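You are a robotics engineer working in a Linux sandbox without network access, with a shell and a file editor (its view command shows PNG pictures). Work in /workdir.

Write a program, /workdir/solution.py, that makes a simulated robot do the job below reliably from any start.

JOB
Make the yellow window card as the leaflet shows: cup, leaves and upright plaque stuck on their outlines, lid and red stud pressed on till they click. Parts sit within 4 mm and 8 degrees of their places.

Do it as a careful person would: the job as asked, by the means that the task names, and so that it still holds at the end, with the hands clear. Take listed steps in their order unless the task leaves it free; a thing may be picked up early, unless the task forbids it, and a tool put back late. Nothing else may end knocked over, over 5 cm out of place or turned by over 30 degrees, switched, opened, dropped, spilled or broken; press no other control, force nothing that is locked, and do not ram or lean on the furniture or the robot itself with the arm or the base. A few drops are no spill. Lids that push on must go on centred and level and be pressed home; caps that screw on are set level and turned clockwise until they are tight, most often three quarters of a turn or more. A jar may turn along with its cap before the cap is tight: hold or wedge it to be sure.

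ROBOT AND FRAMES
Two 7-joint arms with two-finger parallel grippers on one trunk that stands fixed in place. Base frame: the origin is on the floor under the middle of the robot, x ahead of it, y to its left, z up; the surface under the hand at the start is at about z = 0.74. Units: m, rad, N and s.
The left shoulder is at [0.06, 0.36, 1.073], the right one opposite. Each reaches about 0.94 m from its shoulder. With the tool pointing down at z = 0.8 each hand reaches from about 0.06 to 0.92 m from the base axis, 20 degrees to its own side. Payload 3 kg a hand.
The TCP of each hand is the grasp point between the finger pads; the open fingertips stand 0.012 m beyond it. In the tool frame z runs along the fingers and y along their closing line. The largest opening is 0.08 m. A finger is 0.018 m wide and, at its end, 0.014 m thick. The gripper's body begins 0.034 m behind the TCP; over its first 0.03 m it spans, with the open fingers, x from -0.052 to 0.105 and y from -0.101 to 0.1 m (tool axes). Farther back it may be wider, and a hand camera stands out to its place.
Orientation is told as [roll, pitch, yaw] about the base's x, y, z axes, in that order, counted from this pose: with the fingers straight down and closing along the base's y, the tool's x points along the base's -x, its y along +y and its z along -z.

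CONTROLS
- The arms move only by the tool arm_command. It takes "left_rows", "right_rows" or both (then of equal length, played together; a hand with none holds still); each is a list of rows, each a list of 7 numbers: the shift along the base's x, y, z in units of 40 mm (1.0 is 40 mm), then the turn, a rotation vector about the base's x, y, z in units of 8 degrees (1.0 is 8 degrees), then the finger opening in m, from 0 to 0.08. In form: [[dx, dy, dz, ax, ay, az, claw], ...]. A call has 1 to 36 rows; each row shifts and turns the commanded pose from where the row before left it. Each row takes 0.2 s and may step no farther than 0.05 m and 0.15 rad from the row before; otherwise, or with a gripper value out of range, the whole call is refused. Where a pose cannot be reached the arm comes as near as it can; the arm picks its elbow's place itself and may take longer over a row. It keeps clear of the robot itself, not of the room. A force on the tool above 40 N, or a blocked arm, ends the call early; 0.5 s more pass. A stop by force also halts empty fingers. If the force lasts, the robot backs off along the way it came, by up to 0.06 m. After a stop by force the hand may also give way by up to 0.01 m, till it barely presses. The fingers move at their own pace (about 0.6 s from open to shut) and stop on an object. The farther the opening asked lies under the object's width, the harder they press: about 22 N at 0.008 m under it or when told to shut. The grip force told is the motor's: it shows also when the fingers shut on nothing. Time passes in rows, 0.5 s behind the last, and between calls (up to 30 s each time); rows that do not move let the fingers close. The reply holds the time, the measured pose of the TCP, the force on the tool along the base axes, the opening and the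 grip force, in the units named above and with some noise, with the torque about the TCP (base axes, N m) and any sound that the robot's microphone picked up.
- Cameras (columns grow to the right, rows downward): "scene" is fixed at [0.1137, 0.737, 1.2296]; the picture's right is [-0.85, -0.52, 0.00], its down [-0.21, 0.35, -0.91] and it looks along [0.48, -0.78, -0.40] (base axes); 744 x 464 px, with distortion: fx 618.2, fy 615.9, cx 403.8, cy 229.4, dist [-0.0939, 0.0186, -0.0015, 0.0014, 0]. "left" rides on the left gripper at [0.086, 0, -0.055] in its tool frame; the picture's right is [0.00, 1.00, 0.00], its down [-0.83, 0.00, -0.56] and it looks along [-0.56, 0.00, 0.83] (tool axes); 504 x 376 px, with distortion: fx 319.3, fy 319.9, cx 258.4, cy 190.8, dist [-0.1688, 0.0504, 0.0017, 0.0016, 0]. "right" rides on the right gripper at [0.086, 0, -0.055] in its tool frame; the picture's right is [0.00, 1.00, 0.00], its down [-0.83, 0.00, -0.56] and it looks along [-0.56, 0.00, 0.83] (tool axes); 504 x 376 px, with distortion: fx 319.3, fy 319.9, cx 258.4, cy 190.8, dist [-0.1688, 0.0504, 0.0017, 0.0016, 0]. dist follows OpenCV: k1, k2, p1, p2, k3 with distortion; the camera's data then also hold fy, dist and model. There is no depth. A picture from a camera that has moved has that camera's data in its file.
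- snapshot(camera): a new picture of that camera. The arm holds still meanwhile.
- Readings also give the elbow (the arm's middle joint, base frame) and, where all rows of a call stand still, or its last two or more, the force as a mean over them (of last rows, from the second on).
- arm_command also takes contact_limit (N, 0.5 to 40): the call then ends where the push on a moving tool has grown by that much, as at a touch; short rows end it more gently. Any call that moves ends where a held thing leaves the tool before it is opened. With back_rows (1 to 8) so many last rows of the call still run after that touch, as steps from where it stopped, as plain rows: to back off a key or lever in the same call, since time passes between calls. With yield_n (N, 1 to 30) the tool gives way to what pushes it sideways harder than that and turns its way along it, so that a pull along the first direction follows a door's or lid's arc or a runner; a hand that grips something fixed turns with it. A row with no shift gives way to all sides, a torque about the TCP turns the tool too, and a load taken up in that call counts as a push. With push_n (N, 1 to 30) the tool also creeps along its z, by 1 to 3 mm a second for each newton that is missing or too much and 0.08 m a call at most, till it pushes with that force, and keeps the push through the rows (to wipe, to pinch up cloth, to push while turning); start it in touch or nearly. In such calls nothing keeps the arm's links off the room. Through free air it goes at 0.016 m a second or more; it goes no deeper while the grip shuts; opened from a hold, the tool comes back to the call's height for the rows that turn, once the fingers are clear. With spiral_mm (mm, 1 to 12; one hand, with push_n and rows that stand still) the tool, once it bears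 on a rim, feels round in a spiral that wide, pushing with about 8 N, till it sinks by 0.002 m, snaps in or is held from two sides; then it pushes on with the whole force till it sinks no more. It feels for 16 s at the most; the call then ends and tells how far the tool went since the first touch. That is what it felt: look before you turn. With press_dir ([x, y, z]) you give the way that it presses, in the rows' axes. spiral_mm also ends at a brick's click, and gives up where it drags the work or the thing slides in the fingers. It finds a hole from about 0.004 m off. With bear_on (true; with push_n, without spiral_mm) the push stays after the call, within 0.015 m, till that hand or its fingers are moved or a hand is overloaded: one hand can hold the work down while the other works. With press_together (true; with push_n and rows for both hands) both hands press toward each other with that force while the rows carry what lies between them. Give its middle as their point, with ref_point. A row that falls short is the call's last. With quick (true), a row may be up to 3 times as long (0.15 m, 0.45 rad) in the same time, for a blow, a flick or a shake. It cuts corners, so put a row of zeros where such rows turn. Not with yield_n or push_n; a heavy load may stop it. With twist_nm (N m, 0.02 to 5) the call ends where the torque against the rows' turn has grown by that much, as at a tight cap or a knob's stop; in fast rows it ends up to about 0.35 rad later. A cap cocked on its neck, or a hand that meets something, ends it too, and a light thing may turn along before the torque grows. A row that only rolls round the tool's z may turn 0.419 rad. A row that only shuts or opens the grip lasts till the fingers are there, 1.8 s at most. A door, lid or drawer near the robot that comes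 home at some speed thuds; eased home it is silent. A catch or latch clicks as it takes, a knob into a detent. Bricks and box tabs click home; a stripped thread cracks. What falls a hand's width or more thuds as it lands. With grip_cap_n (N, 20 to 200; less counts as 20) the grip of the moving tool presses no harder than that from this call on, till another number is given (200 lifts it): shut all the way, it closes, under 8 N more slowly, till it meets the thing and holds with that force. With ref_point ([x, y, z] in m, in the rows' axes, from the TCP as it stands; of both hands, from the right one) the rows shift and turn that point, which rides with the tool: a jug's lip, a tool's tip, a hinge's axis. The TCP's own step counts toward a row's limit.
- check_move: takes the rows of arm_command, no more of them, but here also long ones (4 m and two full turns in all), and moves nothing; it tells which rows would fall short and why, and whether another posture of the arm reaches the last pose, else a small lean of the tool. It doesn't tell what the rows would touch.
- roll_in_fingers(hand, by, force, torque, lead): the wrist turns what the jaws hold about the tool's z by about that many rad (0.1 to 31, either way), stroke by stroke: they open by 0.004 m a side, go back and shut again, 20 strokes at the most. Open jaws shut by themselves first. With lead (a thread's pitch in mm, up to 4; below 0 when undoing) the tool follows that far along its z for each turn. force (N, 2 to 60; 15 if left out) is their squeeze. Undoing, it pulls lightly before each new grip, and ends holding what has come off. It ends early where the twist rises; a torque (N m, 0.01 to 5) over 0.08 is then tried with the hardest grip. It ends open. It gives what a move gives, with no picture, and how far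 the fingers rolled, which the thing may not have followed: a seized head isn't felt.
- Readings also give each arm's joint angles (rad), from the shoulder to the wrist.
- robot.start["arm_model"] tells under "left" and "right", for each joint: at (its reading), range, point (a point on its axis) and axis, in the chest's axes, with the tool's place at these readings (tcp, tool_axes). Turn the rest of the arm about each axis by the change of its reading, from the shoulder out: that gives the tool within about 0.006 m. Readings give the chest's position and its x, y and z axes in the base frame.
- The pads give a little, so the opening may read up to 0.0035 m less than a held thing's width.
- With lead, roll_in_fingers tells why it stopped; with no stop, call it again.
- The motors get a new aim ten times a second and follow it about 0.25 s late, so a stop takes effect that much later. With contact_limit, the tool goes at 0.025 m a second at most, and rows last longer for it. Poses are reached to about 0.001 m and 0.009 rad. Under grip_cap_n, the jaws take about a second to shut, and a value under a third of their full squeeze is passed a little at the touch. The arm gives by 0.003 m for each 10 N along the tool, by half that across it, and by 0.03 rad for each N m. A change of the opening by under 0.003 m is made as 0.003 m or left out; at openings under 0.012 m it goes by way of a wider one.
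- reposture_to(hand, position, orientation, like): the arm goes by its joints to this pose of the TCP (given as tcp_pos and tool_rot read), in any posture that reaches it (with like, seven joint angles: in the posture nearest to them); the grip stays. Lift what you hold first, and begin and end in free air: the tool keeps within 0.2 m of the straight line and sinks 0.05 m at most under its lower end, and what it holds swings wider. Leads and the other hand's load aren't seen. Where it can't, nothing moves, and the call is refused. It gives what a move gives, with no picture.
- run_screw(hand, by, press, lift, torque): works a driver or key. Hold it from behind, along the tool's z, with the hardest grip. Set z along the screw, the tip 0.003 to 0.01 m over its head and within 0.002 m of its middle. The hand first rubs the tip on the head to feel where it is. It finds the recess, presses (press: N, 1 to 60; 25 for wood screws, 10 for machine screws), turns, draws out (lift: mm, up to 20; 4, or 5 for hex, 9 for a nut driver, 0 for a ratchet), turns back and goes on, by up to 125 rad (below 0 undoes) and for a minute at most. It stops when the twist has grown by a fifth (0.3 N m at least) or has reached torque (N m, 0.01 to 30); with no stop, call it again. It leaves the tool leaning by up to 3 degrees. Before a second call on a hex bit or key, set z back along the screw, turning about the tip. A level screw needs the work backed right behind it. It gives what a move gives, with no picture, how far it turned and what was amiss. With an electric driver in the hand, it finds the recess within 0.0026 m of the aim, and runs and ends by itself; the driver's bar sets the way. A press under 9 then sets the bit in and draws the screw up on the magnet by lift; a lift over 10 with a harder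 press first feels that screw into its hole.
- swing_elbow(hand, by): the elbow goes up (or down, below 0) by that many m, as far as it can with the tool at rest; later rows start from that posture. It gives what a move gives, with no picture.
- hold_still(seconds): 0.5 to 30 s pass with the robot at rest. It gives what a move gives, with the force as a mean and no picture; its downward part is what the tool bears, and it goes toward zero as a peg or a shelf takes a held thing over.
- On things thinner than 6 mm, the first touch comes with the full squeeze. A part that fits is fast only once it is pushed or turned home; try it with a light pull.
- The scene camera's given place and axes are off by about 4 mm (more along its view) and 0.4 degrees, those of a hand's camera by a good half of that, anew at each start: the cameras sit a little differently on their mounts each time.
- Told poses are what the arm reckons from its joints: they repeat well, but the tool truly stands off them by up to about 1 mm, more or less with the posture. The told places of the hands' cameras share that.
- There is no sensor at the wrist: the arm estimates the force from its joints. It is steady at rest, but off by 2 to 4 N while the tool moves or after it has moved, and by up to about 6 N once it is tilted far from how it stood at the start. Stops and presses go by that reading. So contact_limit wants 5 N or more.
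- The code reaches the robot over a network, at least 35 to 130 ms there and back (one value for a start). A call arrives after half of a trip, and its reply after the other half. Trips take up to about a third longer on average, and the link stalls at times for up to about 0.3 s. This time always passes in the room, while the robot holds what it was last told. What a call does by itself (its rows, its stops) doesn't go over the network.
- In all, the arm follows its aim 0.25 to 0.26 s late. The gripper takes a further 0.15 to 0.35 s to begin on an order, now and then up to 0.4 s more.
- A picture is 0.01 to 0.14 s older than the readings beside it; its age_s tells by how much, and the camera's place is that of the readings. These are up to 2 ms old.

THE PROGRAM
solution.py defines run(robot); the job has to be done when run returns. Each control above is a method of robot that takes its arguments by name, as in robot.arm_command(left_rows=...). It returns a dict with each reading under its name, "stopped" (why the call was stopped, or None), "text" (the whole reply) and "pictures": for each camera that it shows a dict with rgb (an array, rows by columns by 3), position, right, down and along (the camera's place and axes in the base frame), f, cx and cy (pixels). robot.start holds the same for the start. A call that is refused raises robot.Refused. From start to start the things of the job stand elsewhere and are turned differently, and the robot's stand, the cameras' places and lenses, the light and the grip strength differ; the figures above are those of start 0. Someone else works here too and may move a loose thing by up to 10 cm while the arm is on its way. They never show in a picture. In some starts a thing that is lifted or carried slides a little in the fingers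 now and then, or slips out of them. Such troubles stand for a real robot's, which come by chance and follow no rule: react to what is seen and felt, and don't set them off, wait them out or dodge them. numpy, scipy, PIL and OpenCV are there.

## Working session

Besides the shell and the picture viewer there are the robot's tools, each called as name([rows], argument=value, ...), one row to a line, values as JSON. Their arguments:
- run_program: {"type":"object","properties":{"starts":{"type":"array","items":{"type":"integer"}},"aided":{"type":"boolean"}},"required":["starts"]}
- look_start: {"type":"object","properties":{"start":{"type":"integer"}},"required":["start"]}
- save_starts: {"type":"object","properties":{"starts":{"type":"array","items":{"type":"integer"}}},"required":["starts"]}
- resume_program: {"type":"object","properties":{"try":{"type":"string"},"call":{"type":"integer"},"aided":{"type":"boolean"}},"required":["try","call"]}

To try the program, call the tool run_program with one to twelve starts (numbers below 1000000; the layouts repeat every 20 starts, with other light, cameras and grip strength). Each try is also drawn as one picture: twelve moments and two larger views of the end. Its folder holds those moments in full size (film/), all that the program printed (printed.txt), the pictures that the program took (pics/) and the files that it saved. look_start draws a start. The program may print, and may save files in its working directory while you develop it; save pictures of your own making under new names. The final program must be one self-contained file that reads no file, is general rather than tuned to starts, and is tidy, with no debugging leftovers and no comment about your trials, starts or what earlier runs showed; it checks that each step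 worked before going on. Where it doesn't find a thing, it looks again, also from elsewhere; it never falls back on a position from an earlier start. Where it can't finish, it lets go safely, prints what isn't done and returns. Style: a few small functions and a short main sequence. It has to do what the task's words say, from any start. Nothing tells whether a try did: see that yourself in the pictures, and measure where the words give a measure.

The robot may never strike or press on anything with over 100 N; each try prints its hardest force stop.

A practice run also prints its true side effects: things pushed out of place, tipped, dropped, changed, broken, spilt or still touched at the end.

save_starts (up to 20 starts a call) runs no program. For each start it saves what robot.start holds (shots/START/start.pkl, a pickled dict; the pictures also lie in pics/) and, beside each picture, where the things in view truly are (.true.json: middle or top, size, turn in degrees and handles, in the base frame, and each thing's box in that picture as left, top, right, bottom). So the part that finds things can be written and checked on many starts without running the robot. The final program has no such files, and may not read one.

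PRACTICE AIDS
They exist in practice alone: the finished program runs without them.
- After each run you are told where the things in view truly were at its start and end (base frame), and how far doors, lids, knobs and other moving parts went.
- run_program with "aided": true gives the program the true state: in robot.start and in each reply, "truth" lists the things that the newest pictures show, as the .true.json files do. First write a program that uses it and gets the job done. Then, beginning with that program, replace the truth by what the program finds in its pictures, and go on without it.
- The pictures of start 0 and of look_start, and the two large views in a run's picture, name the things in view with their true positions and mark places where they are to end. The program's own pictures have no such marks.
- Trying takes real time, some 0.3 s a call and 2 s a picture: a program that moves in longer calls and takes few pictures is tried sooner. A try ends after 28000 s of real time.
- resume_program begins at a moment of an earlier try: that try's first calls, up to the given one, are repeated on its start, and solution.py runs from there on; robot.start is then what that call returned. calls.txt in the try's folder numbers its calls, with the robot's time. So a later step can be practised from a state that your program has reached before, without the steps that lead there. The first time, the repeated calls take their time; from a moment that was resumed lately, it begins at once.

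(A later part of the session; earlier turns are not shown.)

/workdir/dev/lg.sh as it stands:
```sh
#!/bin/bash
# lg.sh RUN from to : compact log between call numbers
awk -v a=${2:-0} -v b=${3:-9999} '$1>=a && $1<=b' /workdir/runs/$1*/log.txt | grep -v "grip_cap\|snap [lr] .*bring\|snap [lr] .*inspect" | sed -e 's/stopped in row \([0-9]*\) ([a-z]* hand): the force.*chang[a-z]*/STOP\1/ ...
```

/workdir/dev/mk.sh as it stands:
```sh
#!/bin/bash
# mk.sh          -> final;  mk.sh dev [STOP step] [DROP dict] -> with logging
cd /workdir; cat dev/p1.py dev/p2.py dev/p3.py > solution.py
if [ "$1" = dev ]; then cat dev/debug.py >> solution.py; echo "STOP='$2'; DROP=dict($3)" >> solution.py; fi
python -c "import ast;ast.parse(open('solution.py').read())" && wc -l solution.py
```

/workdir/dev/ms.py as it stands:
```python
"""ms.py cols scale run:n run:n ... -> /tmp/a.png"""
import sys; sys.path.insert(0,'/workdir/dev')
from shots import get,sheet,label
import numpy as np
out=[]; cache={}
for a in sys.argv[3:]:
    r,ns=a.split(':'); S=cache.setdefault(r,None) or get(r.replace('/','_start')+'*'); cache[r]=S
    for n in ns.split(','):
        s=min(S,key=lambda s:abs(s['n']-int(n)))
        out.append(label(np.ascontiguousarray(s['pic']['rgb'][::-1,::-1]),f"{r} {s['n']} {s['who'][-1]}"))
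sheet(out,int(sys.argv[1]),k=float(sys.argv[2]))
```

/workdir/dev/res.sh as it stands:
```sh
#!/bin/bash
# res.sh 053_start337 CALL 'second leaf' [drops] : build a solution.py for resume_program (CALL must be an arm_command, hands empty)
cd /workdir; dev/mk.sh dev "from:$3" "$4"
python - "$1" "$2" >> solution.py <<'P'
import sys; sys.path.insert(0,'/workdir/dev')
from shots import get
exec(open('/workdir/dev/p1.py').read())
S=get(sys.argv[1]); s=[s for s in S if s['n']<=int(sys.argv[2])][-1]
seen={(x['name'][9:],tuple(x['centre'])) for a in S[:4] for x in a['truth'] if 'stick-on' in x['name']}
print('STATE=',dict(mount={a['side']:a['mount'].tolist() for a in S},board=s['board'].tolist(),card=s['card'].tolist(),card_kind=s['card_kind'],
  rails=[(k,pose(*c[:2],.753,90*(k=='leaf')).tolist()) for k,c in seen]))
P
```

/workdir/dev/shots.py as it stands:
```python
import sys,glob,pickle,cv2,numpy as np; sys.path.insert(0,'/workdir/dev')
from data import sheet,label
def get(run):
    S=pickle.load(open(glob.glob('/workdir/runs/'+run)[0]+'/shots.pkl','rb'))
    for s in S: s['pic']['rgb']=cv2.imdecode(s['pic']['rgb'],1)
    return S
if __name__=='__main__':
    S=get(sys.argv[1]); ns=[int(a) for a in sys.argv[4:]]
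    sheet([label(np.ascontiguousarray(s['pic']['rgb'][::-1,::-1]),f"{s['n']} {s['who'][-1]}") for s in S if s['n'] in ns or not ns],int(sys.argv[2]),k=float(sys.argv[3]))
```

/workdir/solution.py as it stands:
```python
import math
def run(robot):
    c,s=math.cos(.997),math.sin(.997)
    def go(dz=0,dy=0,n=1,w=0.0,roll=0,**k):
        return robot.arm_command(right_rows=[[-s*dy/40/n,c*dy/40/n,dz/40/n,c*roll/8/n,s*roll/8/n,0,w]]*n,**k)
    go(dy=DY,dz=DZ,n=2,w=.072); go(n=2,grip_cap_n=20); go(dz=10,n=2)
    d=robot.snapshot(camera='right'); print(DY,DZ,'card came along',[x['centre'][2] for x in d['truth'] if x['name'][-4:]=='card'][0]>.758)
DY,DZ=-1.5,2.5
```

```bash
cd /workdir; sed -n 141,146p runs/087_start288/calls.txt; dev/res.sh 087_start288 144 fold; tail -c 300 solution.py
```

```text
141 207.1 s arm_command
142 208.5 s arm_command
143 208.6 s snapshot
144 212.8 s arm_command
145 214.7 s reposture_to
146 216.1 s arm_command
1350 solution.py
, [0.0, 0.0, 1.0, 0.753], [0.0, 0.0, 0.0, 1.0]]), ('plaque', [[1.0, 0.0, 0.0, 0.6], [0.0, 1.0, 0.0, -0.27], [0.0, 0.0, 1.0, 0.753], [0.0, 0.0, 0.0, 1.0]]), ('leaf', [[2.220446049250313e-16, -1.0, 0.0, 0.68], [1.0, 2.220446049250313e-16, 0.0, -0.235], [0.0, 0.0, 1.0, 0.753], [0.0, 0.0, 0.0, 1.0]])]}
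```

resume_program(try="087_start288", call=144, aided=true)

```text
start 288: the program ran to its end; ended at 488 s after 165 calls; force stops 0; side effects: none; picture: runs/096_start288/film.png
truly, at the start (base frame, m): yellow window card middle [0.562, -0.043, 0.754], turned 167.0 degrees; shaker cup middle [0.52, 0.113, 0.758], turned -131.0 degrees; gold shaker bead middle [0.536, 0.289, 0.754], turned 139.0 degrees; gold shaker bead middle [0.646, 0.089, 0.754], turned 58.0 degrees; gold shaker bead middle [0.736, 0.323, 0.754], turned -89.0 degrees; stick-on leaf middle [0.68, -0.235, 0.761], turned -90.0 degrees; stick-on leaf middle [0.68, -0.305, 0.761], turned -90.0 degrees; stick-on plaque middle [0.6, -0.27, 0.761], turned -90.0 degrees; shaker lid middle [0.614, 0.336, 0.755], turned -104.0 degrees; red press stud middle [0.566, -0.207, 0.755], turned 137.0 degrees; pink project board middle [0.59, -0.035, 0.749], turned -90.0 degrees; yellow window card cover middle [0.661, -0.057, 0.76], turned to 11.0 degrees (shut 180.0, open 0.0); window card leaflet middle [0.888, 0.047, 0.873], turned -97.0 degrees
truly, at the end (base frame, m): yellow window card middle [0.625, -0.031, 0.754], turned -89.0 degrees; shaker cup middle [0.654, -0.032, 0.759], turned -31.0 degrees; gold shaker bead middle [0.648, -0.038, 0.759], turned -122.0 degrees; gold shaker bead middle [0.655, -0.021, 0.759], turned 156.0 degrees; gold shaker bead middle [0.664, -0.036, 0.759], turned 18.0 degrees; stick-on leaf middle [0.593, -0.044, 0.756], turned 126.0 degrees; stick-on leaf middle [0.598, -0.016, 0.756], turned -124.0 degrees; stick-on plaque middle [0.563, -0.032, 0.756], turned -89.0 degrees; shaker lid middle [0.654, -0.031, 0.766], turned -4.0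 degrees; red press stud middle [0.605, -0.068, 0.758], turned -132.0 degrees
truly, parts that move: yellow window card cover turns from 180 (shut) to 0 (open) degrees: 11 at the start, 11 to 180.1 on the way, 179.7 at the end
The card is made.
```

```bash
cd /workdir; dev/lg.sh 096_start288 0 70 150 | grep -v "repost" | sed -n 1,50p; dev/mk.sh dev; cat dev/end.py
```

```text
0 === step fold
2   snap l begin/survey
4   snap l begin/survey
10   snap r begin/survey
12   snap r begin/survey
12 survey {'cup': 1, 'lid': 1, 'bead': 3, 'stud': 1, 'leaf': 2, 'plaque': 1} card [562.2 -43.7 750.6][167.0 0 -0.2]
14   snap r shut_card/carry_card
14 track_card True 0.34 [561.5 -42.6 750.9][167.1 0.1 -0.2] Terr[-0.5 0.4 0.9] yaw167.0
16     r c8 z 0.7751 w 0.072 F [-0.5, 0, -0.7]  
19   snap r shut_card/carry_card
19 track_card False 0.23 [561.5 -42.6 750.9][167.1 0.1 -0.2] Terr[0.5 -0.6 -34.1] yaw167.0
22     r c6 z 0.7752 w 0.0549 F [-1.9, 0.8, 0.1] STOP9 
28 track_card True 0.33 [618.8 -30.0 750.6][-89.8 0.2 -0.1] Terr[-1.2 -1.0 0.6] yaw-90.0
28 inspect lid 1.0 [0 -1.0 0.1][0 0 0]Terr[-1.1 -0.9 0] yaw-4.0
31     r c6 z 0.784 w 0 F [-1.5, 0.7, 0.4] STOP8 
32     r {'push_n': 10} z 0.7835 w 0 F [-2.9, 0.2, 9.1]  
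35 track_card True 0.36 [619.7 -29.6 751.1][-89.8 0.2 -0.1] Terr[-0.3 -0.6 1.1] yaw-90.0
35 inspect lid 1.0 [0 -1.0 0.2][0 -0.1 0]Terr[-1.2 -0.4 0.5] yaw-4.0
41   snap l fold_cover/find_card
41 find_card [620.3 -29.1 751.4][-89.6 0 0.3] Terr[0.3 -0.1 1.4] yaw-90.0
43     l c6 z 0.7697 w 0 F [-2.0, 0.2, -0.2]  
46     r c5 z 0.7686 w 0.0801 F [-0.7, -0.3, 1.1] STOP11 
47     r {'push_n': 15, 'bear_on': True} z 0.7665 w 0.0793 F [-4.5, -1.5, 15.5]  
54   snap r shut_card/is_shut
54 track_card True 0.54 [622.5 -32.1 751.7][-88.6 0.2 0.2] Terr[-0.5 -1.1 1.7] yaw-88.0
54 is_shut True
54 === step stud
56   snap r press_stud/pick
58   snap r pick/grasp
60     r c8 z 0.7659 w 0.0317 F [-0.8, 0.1, -0.5]  
62 grasp True right stud [566.4 -207.5 750.1][0 0 0] grip [ 0. 12.  0.] 
64 check_hold True stud [0.38, 0.15, 0.25] [-3.2 0.6 -15.1][0 -13.4 -0.1] Terr[0.3 0 0.4] yaw-131.0 tilt1
64 track_card True 0.41 [622.8 -32.0 751.6][-88.6 0.1 0.2] Terr[-0.2 -1.0 1.6] yaw-88.0
66 check_hold True stud [0.57, 0.25, 0.28] [-3.0 1.0 -15.3][0 -14.3 -0.2] Terr[-0.3 0.7 0.6] yaw-131.0 tilt1
66 track_card True 0.56 [622.5 -32.1 751.6][-88.6 0.2 0.2] Terr[-0.5 -1.1 1.6] yaw-88.0
68     r c6 z 0.7704 w 0.0161 F [-2.5, 0.4, 0.4] STOP11 
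69     r c25 z 0.7672 w 0.0161 F [-0.5, -0.4, 0.1] STOP10 snap
1350 solution.py
"""end.py RUN : end errors in the card frame from the END line of aided logs"""
import sys,glob,numpy as np
for d in sorted(glob.glob(f'/workdir/runs/{sys.argv[1]}_*')):
    L=open(d+'/log.txt').read(); T=eval(L.strip().split('\n')[-1][4:]); c=[t for t in T if t[0]=='card']
    if not c: print(d[-3:],'no card'); continue
    c=c[0]; a=np.radians(c[2]); R=np.array([[np.cos(a),np.sin(a)],[-np.sin(a),np.cos(a)]]); o=[]
    for k,u,v,y in (('cup',0,30,None),('leaf',-16,-27,-35),('leaf',13,-33,35),('plaque',0,-60,0)):
        E=[(R@(np.array(t[1][:2])-c[1][:2])*1000-[u,v],t) for t in T if t[0]==k]
        if E:
            e,t=min(E,key=lambda e:np.linalg.norm(e[0])); o.append(f"{k[0]}({e[0]:+.0f},{e[1]:+.0f}"+('' if y is None else f",{(t[2]-c[2]-y+90)%180-90:+.0f}d")+')')
    print(d[-12:],*o,'grasps failed',L.count('grasp False'),'lost',L.count('check_hold False'),'track',L.count('track_card False'),'surveys',L.count(' survey {'),open(d+'/printed.txt').read()[:12])
```

run_program(starts=[120,121,122,123,124,125,126,127,128,129,130,131], aided=true)

```text
start 120: the program ran to its end; ended at 496 s after 325 calls; force stops 0; side effects: none; picture: runs/097_start120/film.png
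truly, at the start (base frame, m): yellow window card middle [0.62, -0.085, 0.754], turned -90.0 degrees; shaker cup middle [0.584, 0.134, 0.758], turned -61.0 degrees; gold shaker bead middle [0.506, -0.082, 0.754], turned -30.0 degrees; gold shaker bead middle [0.529, 0.123, 0.754], turned -92.0 degrees; gold shaker bead middle [0.472, 0.286, 0.754], turned 14.0 degrees; stick-on leaf middle [0.68, -0.235, 0.761], turned -90.0 degrees; stick-on leaf middle [0.68, -0.305, 0.761], turned -90.0 degrees; stick-on plaque middle [0.6, -0.27, 0.761], turned -90.0 degrees; shaker lid middle [0.67, 0.319, 0.755], turned 59.0 degrees; red press stud middle [0.453, -0.159, 0.755], turned 50.0 degrees; yellow window card cover middle [0.611, 0.014, 0.76], turned to 11.0 degrees (shut 180.0, open 0.0); pink project board middle [0.59, -0.035, 0.749], turned -90.0 degrees
truly, at the end (base frame, m): yellow window card middle [0.628, -0.033, 0.754], turned -89.0 degrees; shaker cup middle [0.658, -0.034, 0.76], turned -60.0 degrees; gold shaker bead middle [0.665, -0.037, 0.759], turned -28.0 degrees; gold shaker bead middle [0.657, -0.023, 0.759], turned -91.0 degrees; gold shaker bead middle [0.647, -0.04, 0.759], turned 15.0 degrees; stick-on leaf middle [0.595, -0.047, 0.756], turned 126.0 degrees; stick-on leaf middle [0.6, -0.018, 0.756], turned -124.0 degrees; stick-on plaque middle [0.567, -0.035, 0.756], turned -88.0 degrees; shaker lid middle [0.658, -0.034, 0.766], turned 60.0 degrees; red press stud middle [0.609, -0.071, 0.758], turned 141.0 degrees
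truly, parts that move: yellow window card cover turns from 180 (shut) to 0 (open) degrees: 11 at the start, 10.9 to 180.1 on the way, 179.7 at the end
The card is made.

start 121: the program ran to its end; ended at 519 s after 329 calls; force stops 0; side effects: none; picture: runs/097_start121/film.png
truly, at the start (base frame, m): yellow window card middle [0.586, -0.028, 0.754], turned 21.0 degrees; shaker cup middle [0.475, 0.121, 0.758], turned 178.0 degrees; gold shaker bead middle [0.57, 0.112, 0.754], turned -95.0 degrees; gold shaker bead middle [0.747, -0.053, 0.754], turned 136.0 degrees; gold shaker bead middle [0.698, 0.089, 0.754], turned -53.0 degrees; stick-on leaf middle [0.68, -0.235, 0.761], turned -90.0 degrees; stick-on leaf middle [0.68, -0.305, 0.761], turned -90.0 degrees; stick-on plaque middle [0.6, -0.27, 0.761], turned -90.0 degrees; shaker lid middle [0.755, 0.253, 0.753], turned -171.0 degrees; red press stud middle [0.745, -0.275, 0.755], turned -51.0 degrees; pink project board middle [0.59, -0.035, 0.749], turned -90.0 degrees; yellow window card cover middle [0.496, -0.071, 0.76], turned to 11.0 degrees (shut 180.0, open 0.0); window card leaflet middle [0.876, -0.094, 0.873], turned -91.0 degrees
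truly, at the end (base frame, m): yellow window card middle [0.621, -0.038, 0.754], turned -91.0 degrees; shaker cup middle [0.652, -0.038, 0.76], turned 68.0 degrees; gold shaker bead middle [0.653, -0.028, 0.759], turned 159.0 degrees; gold shaker bead middle [0.662, -0.043, 0.759], turned 26.0 degrees; gold shaker bead middle [0.644, -0.04, 0.759], turned -165.0 degrees; stick-on leaf middle [0.595, -0.021, 0.756], turned -126.0 degrees; stick-on leaf middle [0.587, -0.05, 0.756], turned 124.0 degrees; stick-on plaque middle [0.56, -0.036, 0.756], turned -91.0 degrees; shaker lid middle [0.652, -0.038, 0.765], turned 78.0 degrees; red press stud middle [0.6, -0.075, 0.758], turned 38.0 degrees
truly, parts that move: yellow window card cover turns from 180 (shut) to 0 (open) degrees: 11 at the start, 11 to 180.1 on the way, 179.7 at the end
The card is made.

start 122: the program ran to its end; ended at 424 s after 284 calls; force stops 0; side effects: none; picture: runs/097_start122/film.png
truly, at the start (base frame, m): yellow window card middle [0.683, 0.053, 0.754], turned 125.0 degrees; shaker cup middle [0.696, 0.394, 0.758], turned -10.0 degrees; gold shaker bead middle [0.862, 0.366, 0.754], turned 59.0 degrees; gold shaker bead middle [0.767, 0.312, 0.754], turned -109.0 degrees; gold shaker bead middle [0.755, 0.19, 0.754], turned -44.0 degrees; stick-on leaf middle [0.83, -0.135, 0.761], turned -90.0 degrees; stick-on leaf middle [0.83, -0.205, 0.761], turned -90.0 degrees; stick-on plaque middle [0.75, -0.17, 0.761], turned -90.0 degrees; shaker lid middle [0.593, 0.242, 0.755], turned -97.0 degrees; red press stud middle [0.675, -0.213, 0.755], turned -146.0 degrees; yellow window card cover middle [0.747, -0.023, 0.76], turned to 11.0 degrees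 (shut 180.0, open 0.0); pink project board middle [0.74, 0.065, 0.749], turned -90.0 degrees
truly, at the end (base frame, m): yellow window card middle [0.743, 0.079, 0.754], turned 124.0 degrees; shaker cup middle [0.717, 0.062, 0.76], turned -7.0 degrees; gold shaker bead middle [0.706, 0.063, 0.759], turned 62.0 degrees; gold shaker bead middle [0.722, 0.051, 0.759], turned -106.0 degrees; gold shaker bead middle [0.723, 0.072, 0.759], turned -58.0 degrees; stick-on leaf middle [0.83, -0.135, 0.761], turned -90.0 degrees; stick-on leaf middle [0.83, -0.205, 0.761], turned -90.0 degrees; stick-on plaque middle [0.75, -0.17, 0.761], turned -90.0 degrees; shaker lid middle [0.718, 0.062, 0.766], turned -94.0 degrees; red press stud middle [0.675, -0.213, 0.755], turned -146.0 degrees
truly, parts that move: yellow window card cover turns from 180 (shut) to 0 (open) degrees: 11 at the start, 11 to 11.4 on the way, 11 at the end
Not done: fold, stud, first leaf, second leaf, plaque (the card cannot be moved).

start 123: the program ran to its end; ended at 490 s after 329 calls; force stops 0; side effects: none; picture: runs/097_start123/film.png
truly, at the start (base frame, m): yellow window card middle [0.59, 0.058, 0.754], turned -8.0 degrees; shaker cup middle [0.537, 0.296, 0.758], turned -99.0 degrees; gold shaker bead middle [0.518, 0.381, 0.754], turned 140.0 degrees; gold shaker bead middle [0.561, 0.421, 0.754], turned -76.0 degrees; gold shaker bead middle [0.763, 0.331, 0.744], turned -125.0 degrees; stick-on leaf middle [0.68, -0.135, 0.761], turned -90.0 degrees; stick-on leaf middle [0.68, -0.205, 0.761], turned -90.0 degrees; stick-on plaque middle [0.6, -0.17, 0.761], turned -90.0 degrees; shaker lid middle [0.7, 0.364, 0.755], turned 28.0 degrees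; red press stud middle [0.722, -0.001, 0.755], turned 100.0 degrees; yellow window card cover middle [0.491, 0.063, 0.76], turned to 11.0 degrees (shut 180.0, open 0.0); pink project board middle [0.59, 0.065, 0.749], turned -90.0 degrees; window card leaflet middle [0.928, -0.016, 0.873], turned -108.0 degrees
truly, at the end (base frame, m): yellow window card middle [0.626, -0.027, 0.754], turned -90.0 degrees; shaker cup middle [0.656, -0.027, 0.759], turned -179.0 degrees; gold shaker bead middle [0.666, -0.031, 0.759], turned 60.0 degrees; gold shaker bead middle [0.659, -0.016, 0.759], turned -155.0 degrees; gold shaker bead middle [0.648, -0.028, 0.759], turned 155.0 degrees; stick-on leaf middle [0.594, -0.041, 0.756], turned 126.0 degrees; stick-on leaf middle [0.599, -0.011, 0.756], turned -124.0 degrees; stick-on plaque middle [0.564, -0.028, 0.756], turned -90.0 degrees; shaker lid middle [0.656, -0.027, 0.766], turned -51.0 degrees; red press stud middle [0.606, -0.064, 0.758], turned -165.0 degrees
truly, parts that move: yellow window card cover turns from 180 (shut) to 0 (open) degrees: 11 at the start, 11 to 180.1 on the way, 179.7 at the end
The card is made.

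start 124: the program ran to its end; ended at 490 s after 308 calls; force stops 0; side effects: none; picture: runs/097_start124/film.png
truly, at the start (base frame, m): yellow window card middle [0.627, -0.004, 0.754], turned -179.0 degrees; shaker cup middle [0.796, 0.257, 0.758], turned -56.0 degrees; gold shaker bead middle [0.504, 0.15, 0.754], turned -20.0 degrees; gold shaker bead middle [0.531, -0.086, 0.754], turned -65.0 degrees; gold shaker bead middle [0.524, 0.014, 0.754], turned 69.0 degrees; stick-on leaf middle [0.73, -0.235, 0.761], turned -90.0 degrees; stick-on leaf middle [0.73, -0.305, 0.761], turned -90.0 degrees; stick-on plaque middle [0.65, -0.27, 0.761], turned -90.0 degrees; shaker lid middle [0.724, 0.356, 0.755], turned 121.0 degrees; red press stud middle [0.707, -0.387, 0.755], turned -74.0 degrees; yellow window card cover middle [0.726, 0.007, 0.76], turned to 11.0 degrees (shut 180.0, open 0.0); pink project board middle [0.64, -0.035, 0.749], turned -90.0 degrees; window card leaflet middle [0.964, 0.006, 0.873], turned -88.0 degrees
truly, at the end (base frame, m): yellow window card middle [0.624, -0.034, 0.754], turned -90.0 degrees; shaker cup middle [0.654, -0.034, 0.759], turned 37.0 degrees; gold shaker bead middle [0.654, -0.023, 0.759], turned 70.0 degrees; gold shaker bead middle [0.663, -0.039, 0.759], turned 29.0 degrees; gold shaker bead middle [0.644, -0.04, 0.759], turned 161.0 degrees; stick-on leaf middle [0.591, -0.047, 0.756], turned 126.0 degrees; stick-on leaf middle [0.598, -0.017, 0.756], turned -125.0 degrees; stick-on plaque middle [0.562, -0.035, 0.756], turned -90.0 degrees; shaker lid middle [0.654, -0.034, 0.766], turned -149.0 degrees; red press stud middle [0.604, -0.071, 0.758], turned 17.0 degrees
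truly, parts that move: yellow window card cover turns from 180 (shut) to 0 (open) degrees: 11 at the start, 10.9 to 180.1 on the way, 179.7 at the end
The card is made.

start 125: the program ran to its end; ended at 468 s after 317 calls; force stops 1, the hardest at 40 N; side effects: none; picture: runs/097_start125/film.png
truly, at the start (base frame, m): yellow window card middle [0.713, 0.065, 0.754], turned -107.0 degrees; shaker cup middle [0.559, 0.142, 0.758], turned 95.0 degrees; gold shaker bead middle [0.676, 0.322, 0.754], turned -46.0 degrees; gold shaker bead middle [0.604, 0.231, 0.754], turned -7.0 degrees; gold shaker bead middle [0.727, 0.431, 0.754], turned 29.0 degrees; stick-on leaf middle [0.78, -0.135, 0.761], turned -90.0 degrees; stick-on leaf middle [0.78, -0.205, 0.761], turned -90.0 degrees; stick-on plaque middle [0.7, -0.17, 0.761], turned -90.0 degrees; shaker lid middle [0.755, 0.281, 0.757], turned -90.0 degrees; red press stud middle [0.785, -0.287, 0.755], turned 100.0 degrees; yellow window card cover middle [0.734, 0.163, 0.76], turned to 11.0 degrees (shut 180.0, open 0.0); pink project board middle [0.69, 0.065, 0.749], turned -90.0 degrees
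truly, at the end (base frame, m): yellow window card middle [0.624, -0.028, 0.754], turned -89.0 degrees; shaker cup middle [0.655, -0.028, 0.759], turned 116.0 degrees; gold shaker bead middle [0.644, -0.034, 0.759], turned -26.0 degrees; gold shaker bead middle [0.655, -0.019, 0.759], turned 17.0 degrees; gold shaker bead middle [0.665, -0.032, 0.759], turned 51.0 degrees; stick-on leaf middle [0.591, -0.04, 0.756], turned 126.0 degrees; stick-on leaf middle [0.597, -0.011, 0.756], turned -124.0 degrees; stick-on plaque middle [0.563, -0.028, 0.756], turned -89.0 degrees; shaker lid middle [0.655, -0.028, 0.765], turned -69.0 degrees; red press stud middle [0.605, -0.065, 0.758], turned -166.0 degrees
truly, parts that move: yellow window card cover turns from 180 (shut) to 0 (open) degrees: 11 at the start, 10.9 to 180.1 on the way, 179.7 at the end
The card is made.

start 126: the program ran to its end; ended at 507 s after 322 calls; force stops 0; side effects: none; picture: runs/097_start126/film.png
truly, at the start (base frame, m): yellow window card middle [0.72, -0.135, 0.754], turned -90.0 degrees; shaker cup middle [0.57, 0.109, 0.758], turned 20.0 degrees; gold shaker bead middle [0.636, 0.131, 0.754], turned -84.0 degrees; gold shaker bead middle [0.588, -0.069, 0.754], turned -112.0 degrees; gold shaker bead middle [0.617, -0.102, 0.754], turned 75.0 degrees; stick-on leaf middle [0.78, -0.285, 0.761], turned -90.0 degrees; stick-on leaf middle [0.78, -0.355, 0.761], turned -90.0 degrees; stick-on plaque middle [0.7, -0.32, 0.761], turned -90.0 degrees; shaker lid middle [0.798, 0.078, 0.756], turned 171.0 degrees; red press stud middle [0.749, -0.211, 0.755], turned -138.0 degrees; yellow window card cover middle [0.711, -0.036, 0.76], turned to 11.0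 degrees (shut 180.0, open 0.0); pink project board middle [0.69, -0.085, 0.749], turned -90.0 degrees
truly, at the end (base frame, m): yellow window card middle [0.626, -0.034, 0.754], turned -89.0 degrees; shaker cup middle [0.655, -0.033, 0.759], turned 21.0 degrees; gold shaker bead middle [0.652, -0.023, 0.759], turned -84.0 degrees; gold shaker bead middle [0.648, -0.038, 0.759], turned -111.0 degrees; gold shaker bead middle [0.664, -0.037, 0.759], turned 76.0 degrees; stick-on leaf middle [0.598, -0.018, 0.756], turned -124.0 degrees; stick-on leaf middle [0.591, -0.045, 0.756], turned 126.0 degrees; stick-on plaque middle [0.564, -0.034, 0.756], turned -89.0 degrees; shaker lid middle [0.655, -0.034, 0.766], turned 142.0 degrees; red press stud middle [0.606, -0.071, 0.758], turned -44.0 degrees
truly, parts that move: yellow window card cover turns from 180 (shut) to 0 (open) degrees: 11 at the start, 11 to 180.1 on the way, 179.7 at the end
The card is made.

start 127: the program ran to its end; ended at 363 s after 247 calls; force stops 3, the hardest at 44 N; side effects: none; picture: runs/097_start127/film.png
truly, at the start (base frame, m): yellow window card middle [0.546, 0.185, 0.755], turned -171.0 degrees; shaker cup middle [0.495, 0.318, 0.758], turned 45.0 degrees; gold shaker bead middle [0.419, 0.092, 0.754], turned -84.0 degrees; gold shaker bead middle [0.539, 0.442, 0.754], turned 131.0 degrees; gold shaker bead middle [0.671, 0.315, 0.754], turned 45.0 degrees; stick-on leaf middle [0.63, -0.135, 0.761], turned -90.0 degrees; stick-on leaf middle [0.63, -0.205, 0.761], turned -90.0 degrees; stick-on plaque middle [0.55, -0.17, 0.761], turned -90.0 degrees; shaker lid middle [0.64, 0.411, 0.755], turned 122.0 degrees; red press stud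 middle [0.713, -0.256, 0.745], turned -75.0 degrees; yellow window card cover middle [0.642, 0.209, 0.762], turned to 11.0 degrees (shut 180.0, open 0.0); pink project board middle [0.54, 0.065, 0.749], turned -90.0 degrees; window card leaflet middle [0.875, -0.013, 0.873], turned -94.0 degrees
truly, at the end (base frame, m): yellow window card middle [0.605, -0.062, 0.754], turned -69.0 degrees; shaker cup middle [0.632, -0.052, 0.759], turned 146.0 degrees; gold shaker bead middle [0.644, -0.057, 0.759], turned 30.0 degrees; gold shaker bead middle [0.63, -0.043, 0.759], turned -130.0 degrees; gold shaker bead middle [0.625, -0.062, 0.759], turned 106.0 degrees; stick-on leaf middle [0.63, -0.135, 0.761], turned -90.0 degrees; stick-on leaf middle [0.63, -0.205, 0.761], turned -90.0 degrees; stick-on plaque middle [0.55, -0.17, 0.761], turned -90.0 degrees; shaker lid middle [0.632, -0.052, 0.765], turned -137.0 degrees; red press stud middle [0.472, -0.186, 0.755], turned -70.0 degrees; pink project board middle [0.54, 0.065, 0.749], turned -90.0 degrees; yellow window card cover middle [0.574, -0.005, 0.799], turned to 74.6 degrees (shut 180.0, open 0.0)
truly, parts that move: yellow window card cover turns from 180 (shut) to 0 (open) degrees: 11 at the start, 10.9 to 143 on the way, 74.6 at the end
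Not done: fold, stud, first leaf, second leaf, plaque (the right hand cannot get where it has to go).

start 128: the program ran to its end; ended at 598 s after 392 calls; force stops 0; side effects: none; picture: runs/097_start128/film.png
truly, at the start (base frame, m): yellow window card middle [0.562, -0.042, 0.754], turned 167.0 degrees; shaker cup middle [0.52, 0.113, 0.758], turned -131.0 degrees; gold shaker bead middle [0.536, 0.289, 0.754], turned 139.0 degrees; gold shaker bead middle [0.646, 0.089, 0.754], turned 58.0 degrees; gold shaker bead middle [0.736, 0.323, 0.754], turned -89.0 degrees; stick-on leaf middle [0.68, -0.235, 0.761], turned -90.0 degrees; stick-on leaf middle [0.68, -0.305, 0.761], turned -90.0 degrees; stick-on plaque middle [0.6, -0.27, 0.761], turned -90.0 degrees; shaker lid middle [0.614, 0.336, 0.755], turned -104.0 degrees; red press stud middle [0.566, -0.207, 0.755], turned 137.0 degrees; window card leaflet middle [0.888, 0.047, 0.873], turned -97.0 degrees; yellow window card cover middle [0.661, -0.057, 0.76], turned to 11.0 degrees (shut 180.0, open 0.0); pink project board middle [0.59, -0.035, 0.749], turned -90.0 degrees
truly, at the end (base frame, m): yellow window card middle [0.626, -0.034, 0.754], turned -89.0 degrees; shaker cup middle [0.656, -0.034, 0.759], turned -32.0 degrees; gold shaker bead middle [0.667, -0.039, 0.759], turned -144.0 degrees; gold shaker bead middle [0.656, -0.025, 0.759], turned 151.0 degrees; gold shaker bead middle [0.647, -0.043, 0.759], turned 20.0 degrees; stick-on leaf middle [0.594, -0.048, 0.756], turned 127.0 degrees; stick-on leaf middle [0.598, -0.018, 0.756], turned -123.0 degrees; stick-on plaque middle [0.564, -0.035, 0.756], turned -88.0 degrees; shaker lid middle [0.657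, -0.034, 0.766], turned -4.0 degrees; red press stud middle [0.607, -0.071, 0.758], turned -131.0 degrees
truly, parts that move: yellow window card cover turns from 180 (shut) to 0 (open) degrees: 11 at the start, 11 to 180.1 on the way, 179.7 at the end
The card is made.

start 129: the program ran to its end; ended at 773 s after 502 calls; force stops 0; side effects: none; picture: runs/097_start129/film.png
truly, at the start (base frame, m): yellow window card middle [0.659, 0.021, 0.754], turned 99.0 degrees; shaker cup middle [0.688, 0.387, 0.758], turned 73.0 degrees; gold shaker bead middle [0.682, 0.163, 0.754], turned -54.0 degrees; gold shaker bead middle [0.629, 0.391, 0.754], turned 101.0 degrees; gold shaker bead middle [0.556, 0.388, 0.754], turned 138.0 degrees; stick-on leaf middle [0.68, -0.185, 0.761], turned -90.0 degrees; stick-on leaf middle [0.68, -0.255, 0.761], turned -90.0 degrees; stick-on plaque middle [0.6, -0.22, 0.761], turned -90.0 degrees; shaker lid middle [0.486, 0.168, 0.755], turned 123.0 degrees; red press stud middle [0.478, 0.072, 0.755], turned -58.0 degrees; yellow window card cover middle [0.683, -0.075, 0.76], turned to 11.0 degrees (shut 180.0, open 0.0); pink project board middle [0.59, 0.015, 0.749], turned -90.0 degrees
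truly, at the end (base frame, m): yellow window card middle [0.625, -0.033, 0.754], turned -90.0 degrees; shaker cup middle [0.655, -0.034, 0.759], turned -116.0 degrees; gold shaker bead middle [0.649, -0.039, 0.759], turned 116.0 degrees; gold shaker bead middle [0.657, -0.023, 0.759], turned -89.0 degrees; gold shaker bead middle [0.666, -0.037, 0.759], turned -57.0 degrees; stick-on leaf middle [0.599, -0.016, 0.756], turned -125.0 degrees; stick-on leaf middle [0.592, -0.047, 0.756], turned -56.0 degrees; stick-on plaque middle [0.563, -0.033, 0.756], turned -90.0 degrees; shaker lid middle [0.655, -0.033, 0.766], turned -67.0 degrees; red press stud middle [0.605, -0.07, 0.758], turned 58.0 degrees
truly, parts that move: yellow window card cover turns from 180 (shut) to 0 (open) degrees: 11 at the start, 11 to 180.1 on the way, 179.7 at the end
The card is made.

start 130: the program ran to its end; ended at 497 s after 325 calls; force stops 0; side effects: none; picture: runs/097_start130/film.png
truly, at the start (base frame, m): yellow window card middle [0.698, -0.067, 0.754], turned -116.0 degrees; shaker cup middle [0.54, 0.175, 0.758], turned -106.0 degrees; gold shaker bead middle [0.6, 0.06, 0.754], turned -36.0 degrees; gold shaker bead middle [0.682, 0.265, 0.754], turned -131.0 degrees; gold shaker bead middle [0.737, 0.162, 0.754], turned 37.0 degrees; stick-on leaf middle [0.78, -0.185, 0.761], turned -90.0 degrees; stick-on leaf middle [0.78, -0.255, 0.761], turned -90.0 degrees; stick-on plaque middle [0.7, -0.22, 0.761], turned -90.0 degrees; shaker lid middle [0.821, 0.219, 0.755], turned 81.0 degrees; red press stud middle [0.843, -0.124, 0.755], turned -78.0 degrees; yellow window card cover middle [0.734, 0.025, 0.76], turned to 11.0 degrees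 (shut 180.0, open 0.0); pink project board middle [0.69, 0.015, 0.749], turned -90.0 degrees
truly, at the end (base frame, m): yellow window card middle [0.625, -0.032, 0.754], turned -89.0 degrees; shaker cup middle [0.654, -0.031, 0.759], turned -105.0 degrees; gold shaker bead middle [0.655, -0.019, 0.759], turned -3.0 degrees; gold shaker bead middle [0.664, -0.034, 0.759], turned -129.0 degrees; gold shaker bead middle [0.645, -0.035, 0.759], turned 71.0 degrees; stick-on leaf middle [0.597, -0.016, 0.756], turned -124.0 degrees; stick-on leaf middle [0.591, -0.044, 0.756], turned 126.0 degrees; stick-on plaque middle [0.562, -0.033, 0.756], turned -89.0 degrees; shaker lid middle [0.655, -0.031, 0.766], turned 101.0 degrees; red press stud middle [0.605, -0.069, 0.758], turned 4.0 degrees
truly, parts that move: yellow window card cover turns from 180 (shut) to 0 (open) degrees: 11 at the start, 11 to 180.1 on the way, 179.7 at the end
The card is made.

start 131: the program ran to its end; ended at 565 s after 345 calls; force stops 0; side effects: none; picture: runs/097_start131/film.png
truly, at the start (base frame, m): yellow window card middle [0.577, -0.082, 0.754], turned -158.0 degrees; shaker cup middle [0.692, 0.106, 0.758], turned -53.0 degrees; gold shaker bead middle [0.805, 0.28, 0.754], turned -160.0 degrees; gold shaker bead middle [0.584, 0.23, 0.754], turned 148.0 degrees; gold shaker bead middle [0.538, 0.048, 0.754], turned -154.0 degrees; stick-on leaf middle [0.78, -0.235, 0.761], turned -90.0 degrees; stick-on leaf middle [0.78, -0.305, 0.761], turned -90.0 degrees; stick-on plaque middle [0.7, -0.27, 0.761], turned -90.0 degrees; shaker lid middle [0.603, 0.317, 0.755], turned 24.0 degrees; red press stud middle [0.582, 0.065, 0.755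], turned 153.0 degrees; yellow window card cover middle [0.665, -0.037, 0.76], turned to 11.0 degrees (shut 180.0, open 0.0); pink project board middle [0.69, -0.035, 0.749], turned -90.0 degrees
truly, at the end (base frame, m): yellow window card middle [0.628, -0.03, 0.754], turned -87.0 degrees; shaker cup middle [0.658, -0.029, 0.76], turned 19.0 degrees; gold shaker bead middle [0.658, -0.021, 0.759], turned -85.0 degrees; gold shaker bead middle [0.647, -0.034, 0.759], turned -140.0 degrees; gold shaker bead middle [0.665, -0.036, 0.759], turned -86.0 degrees; stick-on leaf middle [0.595, -0.044, 0.756], turned 128.0 degrees; stick-on leaf middle [0.6, -0.015, 0.756], turned -122.0 degrees; stick-on plaque middle [0.567, -0.032, 0.756], turned -88.0 degrees; shaker lid middle [0.658, -0.029, 0.766], turned 97.0 degrees; red press stud middle [0.61, -0.068, 0.758], turned -113.0 degrees
truly, parts that move: yellow window card cover turns from 180 (shut) to 0 (open) degrees: 11 at the start, 10.9 to 180.1 on the way, 179.7 at the end
The card is made.
```

```bash
cd /workdir; grep -n "step fold" runs/097_start122/log.txt runs/097_start127/log.txt; dev/lg.sh 097_start122 150 230 170 | grep -v "repost"; echo; grep -h "STOPTEXT" runs/097_start125/log.txt runs/097_start127/log.txt | cut -c1-330
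```

```text
runs/097_start122/log.txt:114:143 === step fold
runs/097_start127/log.txt:114:143 === step fold
151     r c8 z 0.7758 w 0.0719 F [-0.3, 1.6, 0.2]  
154   snap r shut_card/carry_card
154 track_card True 0.45 [692.6 55.3 751.3][124.5 0.2 0] Terr[8.6 2.3 -33.7] yaw125.0
156     r c6 z 0.7759 w 0.0549 F [-1.0, 1.2, 2.5] STOP10 
162 track_card True 0.26 [693.2 55.9 751.2][124.5 0.2 0.1] Terr[0.2 -0.1 1.2] yaw125.0
162 inspect lid 1.0 [-1.3 -1.2 0.1][0 0 0.1]Terr[0.3 -0.4 0.7] yaw-93.0
165     r c6 z 0.784 w 0 F [-1.4, 1.5, 2.1] STOP9 
166     r {'push_n': 10} z 0.7836 w 0 F [-1.9, 0.9, 9.5]  
169 track_card True 0.5 [693.4 56.2 751.4][124.5 0.2 0.1] Terr[-0.6 -0.8 1.4] yaw125.0
169 inspect lid 1.0 [-1.3 -1.3 0.1][0 -0.1 0.1]Terr[0.5 -0.1 0.8] yaw-93.0
171   snap r shut_card/carry_card
171 track_card True 0.42 [693.2 56.1 751.5][124.5 0.2 0.1] Terr[-0.8 -0.9 1.5] yaw125.0
173     r c8 z 0.7756 w 0.0716 F [0.2, 1.1, -0.9]  
176   snap r shut_card/carry_card
176 track_card True 0.46 [701.6 58.8 751.4][124.5 0.2 0.2] Terr[8.7 2.8 -33.6] yaw125.0
178     r c6 z 0.7758 w 0.0552 F [-1.8, 1.1, 1.6] STOP10 
184 track_card True 0.41 [702.4 59.0 751.5][124.5 0.3 0.1] Terr[-0.6 0 1.5] yaw125.0
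184 inspect lid 0.82 [-1.3 -0.6 0.1][0 0 0.1]Terr[0 -0.8 1.0] yaw-93.0
187     r c6 z 0.7837 w 0 F [-0.2, 1.4, 1.2] STOP10 
188     r {'push_n': 10} z 0.7832 w 0 F [-1.4, 1.0, 10.0]  
191 track_card True 0.5 [703.5 59.6 751.5][124.4 0.3 0.1] Terr[-0.5 -0.4 1.5] yaw125.0
191 inspect lid 1.0 [-1.3 -0.6 0.1][0 0 0.1]Terr[0 -0.2 1.0] yaw-93.0
193   snap r shut_card/carry_card
193 track_card True 0.23 [703.6 59.9 751.5][124.4 0.3 0.2] Terr[-0.4 -0.1 1.5] yaw125.0
195     r c8 z 0.7766 w 0.0722 F [0.2, 1.5, 1.0]  
198   snap r shut_card/carry_card
198 track_card True 0.46 [712.1 62.5 751.4][124.4 0.4 0.2] Terr[8.1 2.5 -33.6] yaw125.0
200     r c6 z 0.7765 w 0.0552 F [-1.1, 3.2, 0.7] STOP9 
206 track_card True 0.23 [712.8 63.5 751.6][124.4 0.3 0.2] Terr[-0.2 -0.5 1.6] yaw125.0
206 inspect lid 0.88 [-1.3 0.7 0.1][0 0 0]Terr[0.3 0.1 1.0] yaw-93.0
209     r c6 z 0.7841 w 0 F [0.2, 0.1, 2.6] STOP9 
210     r {'push_n': 10} z 0.7836 w 0 F [-0.6, -0.3, 10.0]  
213 track_card True 0.49 [713.9 64.0 751.6][124.3 0.3 0.1] Terr[-0.1 0 1.6] yaw125.0
213 inspect lid 1.0 [-1.3 0.6 0.1][0 0 0.1]Terr[0.4 -0.4 1.0] yaw-93.0
215   snap r shut_card/carry_card
215 track_card True 0.41 [713.7 63.8 751.5][124.3 0.3 0.2] Terr[-0.3 -0.3 1.5] yaw125.0
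217     r c8 z 0.7761 w 0.0716 F [-0.7, 1.4, 1.3]  
220   snap r shut_card/carry_card
220 track_card True 0.46 [722.2 67.7 751.6][124.3 0.3 0.2] Terr[8.2 2.7 -33.4] yaw125.0
222     r c6 z 0.7761 w 0.0552 F [-0.3, 2.1, 2.4] STOP10 
228 track_card True 0.41 [721.8 68.9 751.5][124.3 0.4 0.2] Terr[-0.1 -1.1 1.5] yaw125.0
228 inspect lid 0.93 [-1.2 0.7 0.1][0 0 0.1]Terr[0.3 -0.4 1.0] yaw-93.0

220 STOPTEXT stopped in row 9 (left hand): the force on the tool passed its limit at 40 N (the readings are from after the stop); the commanded pose is now the measured one [0.6021, -0.066, 0.7716] [-0.016, 0.74, 0.464, 2.004, -0.161, 0.379, -1.126] [0.3279, -0.3271, 1.2569]
207 STOPTEXT stopped in row 2 (right hand): the force on the tool passed its limit at 40 N (the readings are from after the stop); the commanded pose is now the measured one [0.4769, -0.0646, 0.7662] [0.086, 0.557, 0.473, 2.396, 0.223, 0.12, -1.33] [0.2848, -0.303, 1.302]
208 STOPTEXT stopped in row 7 (left hand): the force on the tool passed its limit at 44 N (the readings are from after the stop); the commanded pose is now the measured one [0.5216, -0.0002, 0.7841] [0.113, 0.646, 0.499, 2.199, 0.106, 0.169, -1.176] [0.3019, 0.2932, 1.282]
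240 STOPTEXT stopped in row 2 (right hand): the force on the tool passed its limit at 40 N (the readings are from after the stop); the commanded pose is now the measured one [0.5655, -0.0363, 0.8573] [0.644, 0.454, -0.079, 2.049, 0.105, 0.621, 0.487] [0.234, -0.2379, 1.3211]
```

```bash
cd /workdir; dev/lg.sh 097_start127 165 260 200 | grep -v "repost"
```

```text
168   snap r ready_stud/set_aside
168 set_aside [472.0 -186.0 750.0][0 0 0]
174   snap l shut_card/carry_card
174 track_card True 0.96 [546.4 186.6 752.3][-171.0 0.6 -1.0] Terr[-0.6 0.5 1.3] yaw-171.0 tilt1
176     l c8 z 0.7764 w 0.0719 F [-1.9, 0, 2.0]  
179   snap l shut_card/carry_card
179 track_card False 0.37 [546.4 186.6 752.3][-171.0 0.6 -1.0] Terr[0.4 0.5 -33.7] yaw-171.0 tilt1
182     l c6 z 0.7754 w 0.0551 F [-1.8, 0.3, 2.2] STOP8  
188 track_card True 0.97 [582.5 -26.5 751.1][-89.9 0.3 -0.1] Terr[0.5 0.5 1.1] yaw-90.0
188 inspect lid 1.0 [1.3 -0.9 0][0 0.1 0]Terr[0.6 0.3 1.3] yaw-158.0
191     l c6 z 0.782 w 0 F [-1.6, 0.2, 3.4] STOP10 
192     l {'push_n': 10} z 0.7817 w 0 F [-1.9, 0.2, 9.5]  
195 track_card True 0.28 [583.1 -27.0 751.1][-89.8 0.5 0] Terr[0.1 0 1.1] yaw-90.0
195 inspect lid 1.0 [1.3 -0.9 -0.1][0 0.1 -0.1]Terr[0.2 -0.1 1.3] yaw-158.0
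197   snap l fold_cover/find_card
197 find_card [582.7 -26.6 750.8][-89.8 0.1 0.1] Terr[-0.3 0.4 0.8] yaw-90.0
199     l c6 z 0.7692 w 0 F [-0.5, -0.3, 3.0]  
202     r c5 z 0.7666 w 0.08 F [0.5, 1.3, 3.3]  
203     r {'push_n': 15, 'bear_on': True} z 0.7657 w 0.0792 F [-3.0, -0.1, 14.1]  
207 STOPTEXT stopped in row 2 (right hand): the force on the tool passed its limit at 40 N (the readings are from after the stop); the commanded pose is now the measured one [0.4769, 0646, 0.7662] [0.
207     r {} z 0.7662 w 0.08 F [0.6, -0.3, 0.5] stopped in row 2 (right hand): the force on the tool passed  
208 STOPTEXT stopped in row 7 (left hand): the force on the tool passed its limit at 44 N (the readings are from after the stop); the commanded pose is now the measured one [0.5216, 0002, 0.7841] [0.1
208     l {} z 0.7841 w 0.0029 F [0.2, 1.3, 4.8] stopped in row 7 (left hand): the force on the tool passed i 
209 travel off [ 1.7 -3.5 -0.7] at [562.8 -63.7 828.8][90.2 11.9 -0.1]
210   snap r shut_card/is_shut
210 track_card False 0.42 [582.7 -26.6 750.8][-89.8 0.1 0.1] Terr[-10.3 0.4 0.8] yaw-76.0
210 is_shut False
216   snap r shut_card/find_card
216 find_card [595.3 -28.6 750.7][109.6 0 -0.3] Terr[-8.7 23.4 0.7] yaw-70.0
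219 travel off [0.7 1.6 3.4] at [567.0 -38.7 849.9][-0.4 0.3 0.1]
220   snap r shut_card/carry_card
220 track_card False 0.56 [595.3 -28.6 750.7][109.6 0 -0.3] Terr[-8.7 26.4 0.7] yaw-70.0
223   snap r carry_card/find_card
223 find_card [594.3 -29.0 750.7][110.0 0 -0.2] Terr[-10.7 27.0 0.7] yaw-70.0
226 travel off [0.5 1.  2.4] at [566.0 -39.2 849.9][0 0.2 0.1]
227   snap r shut_card/carry_card
227 track_card False 0.37 [594.3 -29.0 750.7][110.0 0 -0.2] Terr[-10.7 33.0 0.7] yaw-70.0
230   snap r carry_card/find_card
230 find_card [593.4 -30.2 750.6][110.0 0 -0.2] Terr[-11.6 31.8 0.6] yaw-70.0
233 travel off [1.  0.9 3. ] at [565.1 -40.5 849.8][0 0.2 0]
234   snap r shut_card/carry_card
234 track_card False 0.37 [593.4 -30.2 750.6][110.0 0 -0.2] Terr[-11.6 32.8 0.6] yaw-70.0
237   snap r carry_card/find_card
237 find_card [593.0 -30.8 750.6][110.1 0 -0.2] Terr[-12.0 31.2 0.6] yaw-70.0
240 STOPTEXT stopped in row 2 (right hand): the force on the tool passed its limit at 40 N (the readings are from after the stop); the commanded pose is now the measured one [0.5655, 0363, 0.8573] [0.
240     r {} z 0.8573 w 0.0722 F [-1.4, 0.3, 2.9] stopped in row 2 (right hand): the force on the tool passed  
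242 MISSED [564.7 -41.1 849.8][0.1 0.2 0] at [565.9 -38.3 876.2][0 0.3 1.0] strain 0 [0.654, 0.417, 093, 2.046, 0.08, 0.668, 0.508] t: 353.7 left_tcp_pos: [0.3804, 0.3502, 1.0001] left_tool_rot: [005,
```

```bash
cd /workdir; sed -n 196,211p runs/097_start127/calls.txt; ls runs/097_start127/film | head -20; python dev/ms.py 3 1.0 097/127:197,210,216 097/122:154 097/125:222,208; dev/lg.sh 097_start125 205 225 200
```

```text
196 281.6 s arm_command
197 281.7 s snapshot
198 285.9 s arm_command
199 287.4 s arm_command
200 289.3 s reposture_to
201 294.1 s arm_command
202 297.0 s arm_command
203 299.2 s arm_command
204 300.7 s arm_command
205 304.3 s arm_command
206 307.8 s arm_command
207 308.7 s arm_command
208 310.6 s arm_command
209 312.5 s arm_command
210 312.6 s snapshot
211 315.2 s arm_command
00_0s.png
01_24s.png
02_42s.png
03_65s.png
04_89s.png
05_105s.png
06_133s.png
07_157s.png
08_199s.png
09_249s.png
10_294s.png
11_363s.png
206   snap r shut_card/is_shut
206 track_card True 0.55 [621.4 -27.3 752.0][-88.4 0 0.1] Terr[0.4 0.7 2.0] yaw-89.0
206 is_shut True
206 === step stud
208   snap r press_stud/pick
210   snap r pick/grasp
212     r c8 z 0.7657 w 0.0324 F [-0.3, -1.3, 1.1]  
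214 grasp True right stud [619.3 -185.2 750.0][0 0 0] grip [ 0. 12.  0.] 
216 check_hold True stud [0.5, 0.28, 0.17] [-2.7 0.3 -15.3][0 -14.2 0] Terr[-0.3 2.4 0.3] yaw-167.0
216 track_card True 0.4 [621.3 -27.6 752.0][-88.5 -0.1 0.1] Terr[-0.7 0.4 2.0] yaw-89.0
218 check_hold True stud [0.62, 0.25, 0.2] [-2.4 0.7 -15.6][0 -14.8 -0.1] Terr[-0.7 2.2 -0.5] yaw-167.0 tilt2
218 track_card True 0.57 [621.1 -27.8 752.0][-88.5 0 0.2] Terr[-0.9 0.2 2.0] yaw-89.0
220 STOPTEXT stopped in row 9 (left hand): the force on the tool passed its limit at 40 N (the readings are from after the stop); the commanded pose is now the measured one [0.6021, 066, 0.7716] [016,
220     r c6 z 0.7716 w 0.0156 F [-0.6, -0.7, 0.1] stopped in row 9 (left hand): the force on the tool passed i 
221     r c25 z 0.7681 w 0.0156 F [-1.0, -1.0, 3.8] STOP10 snap
```

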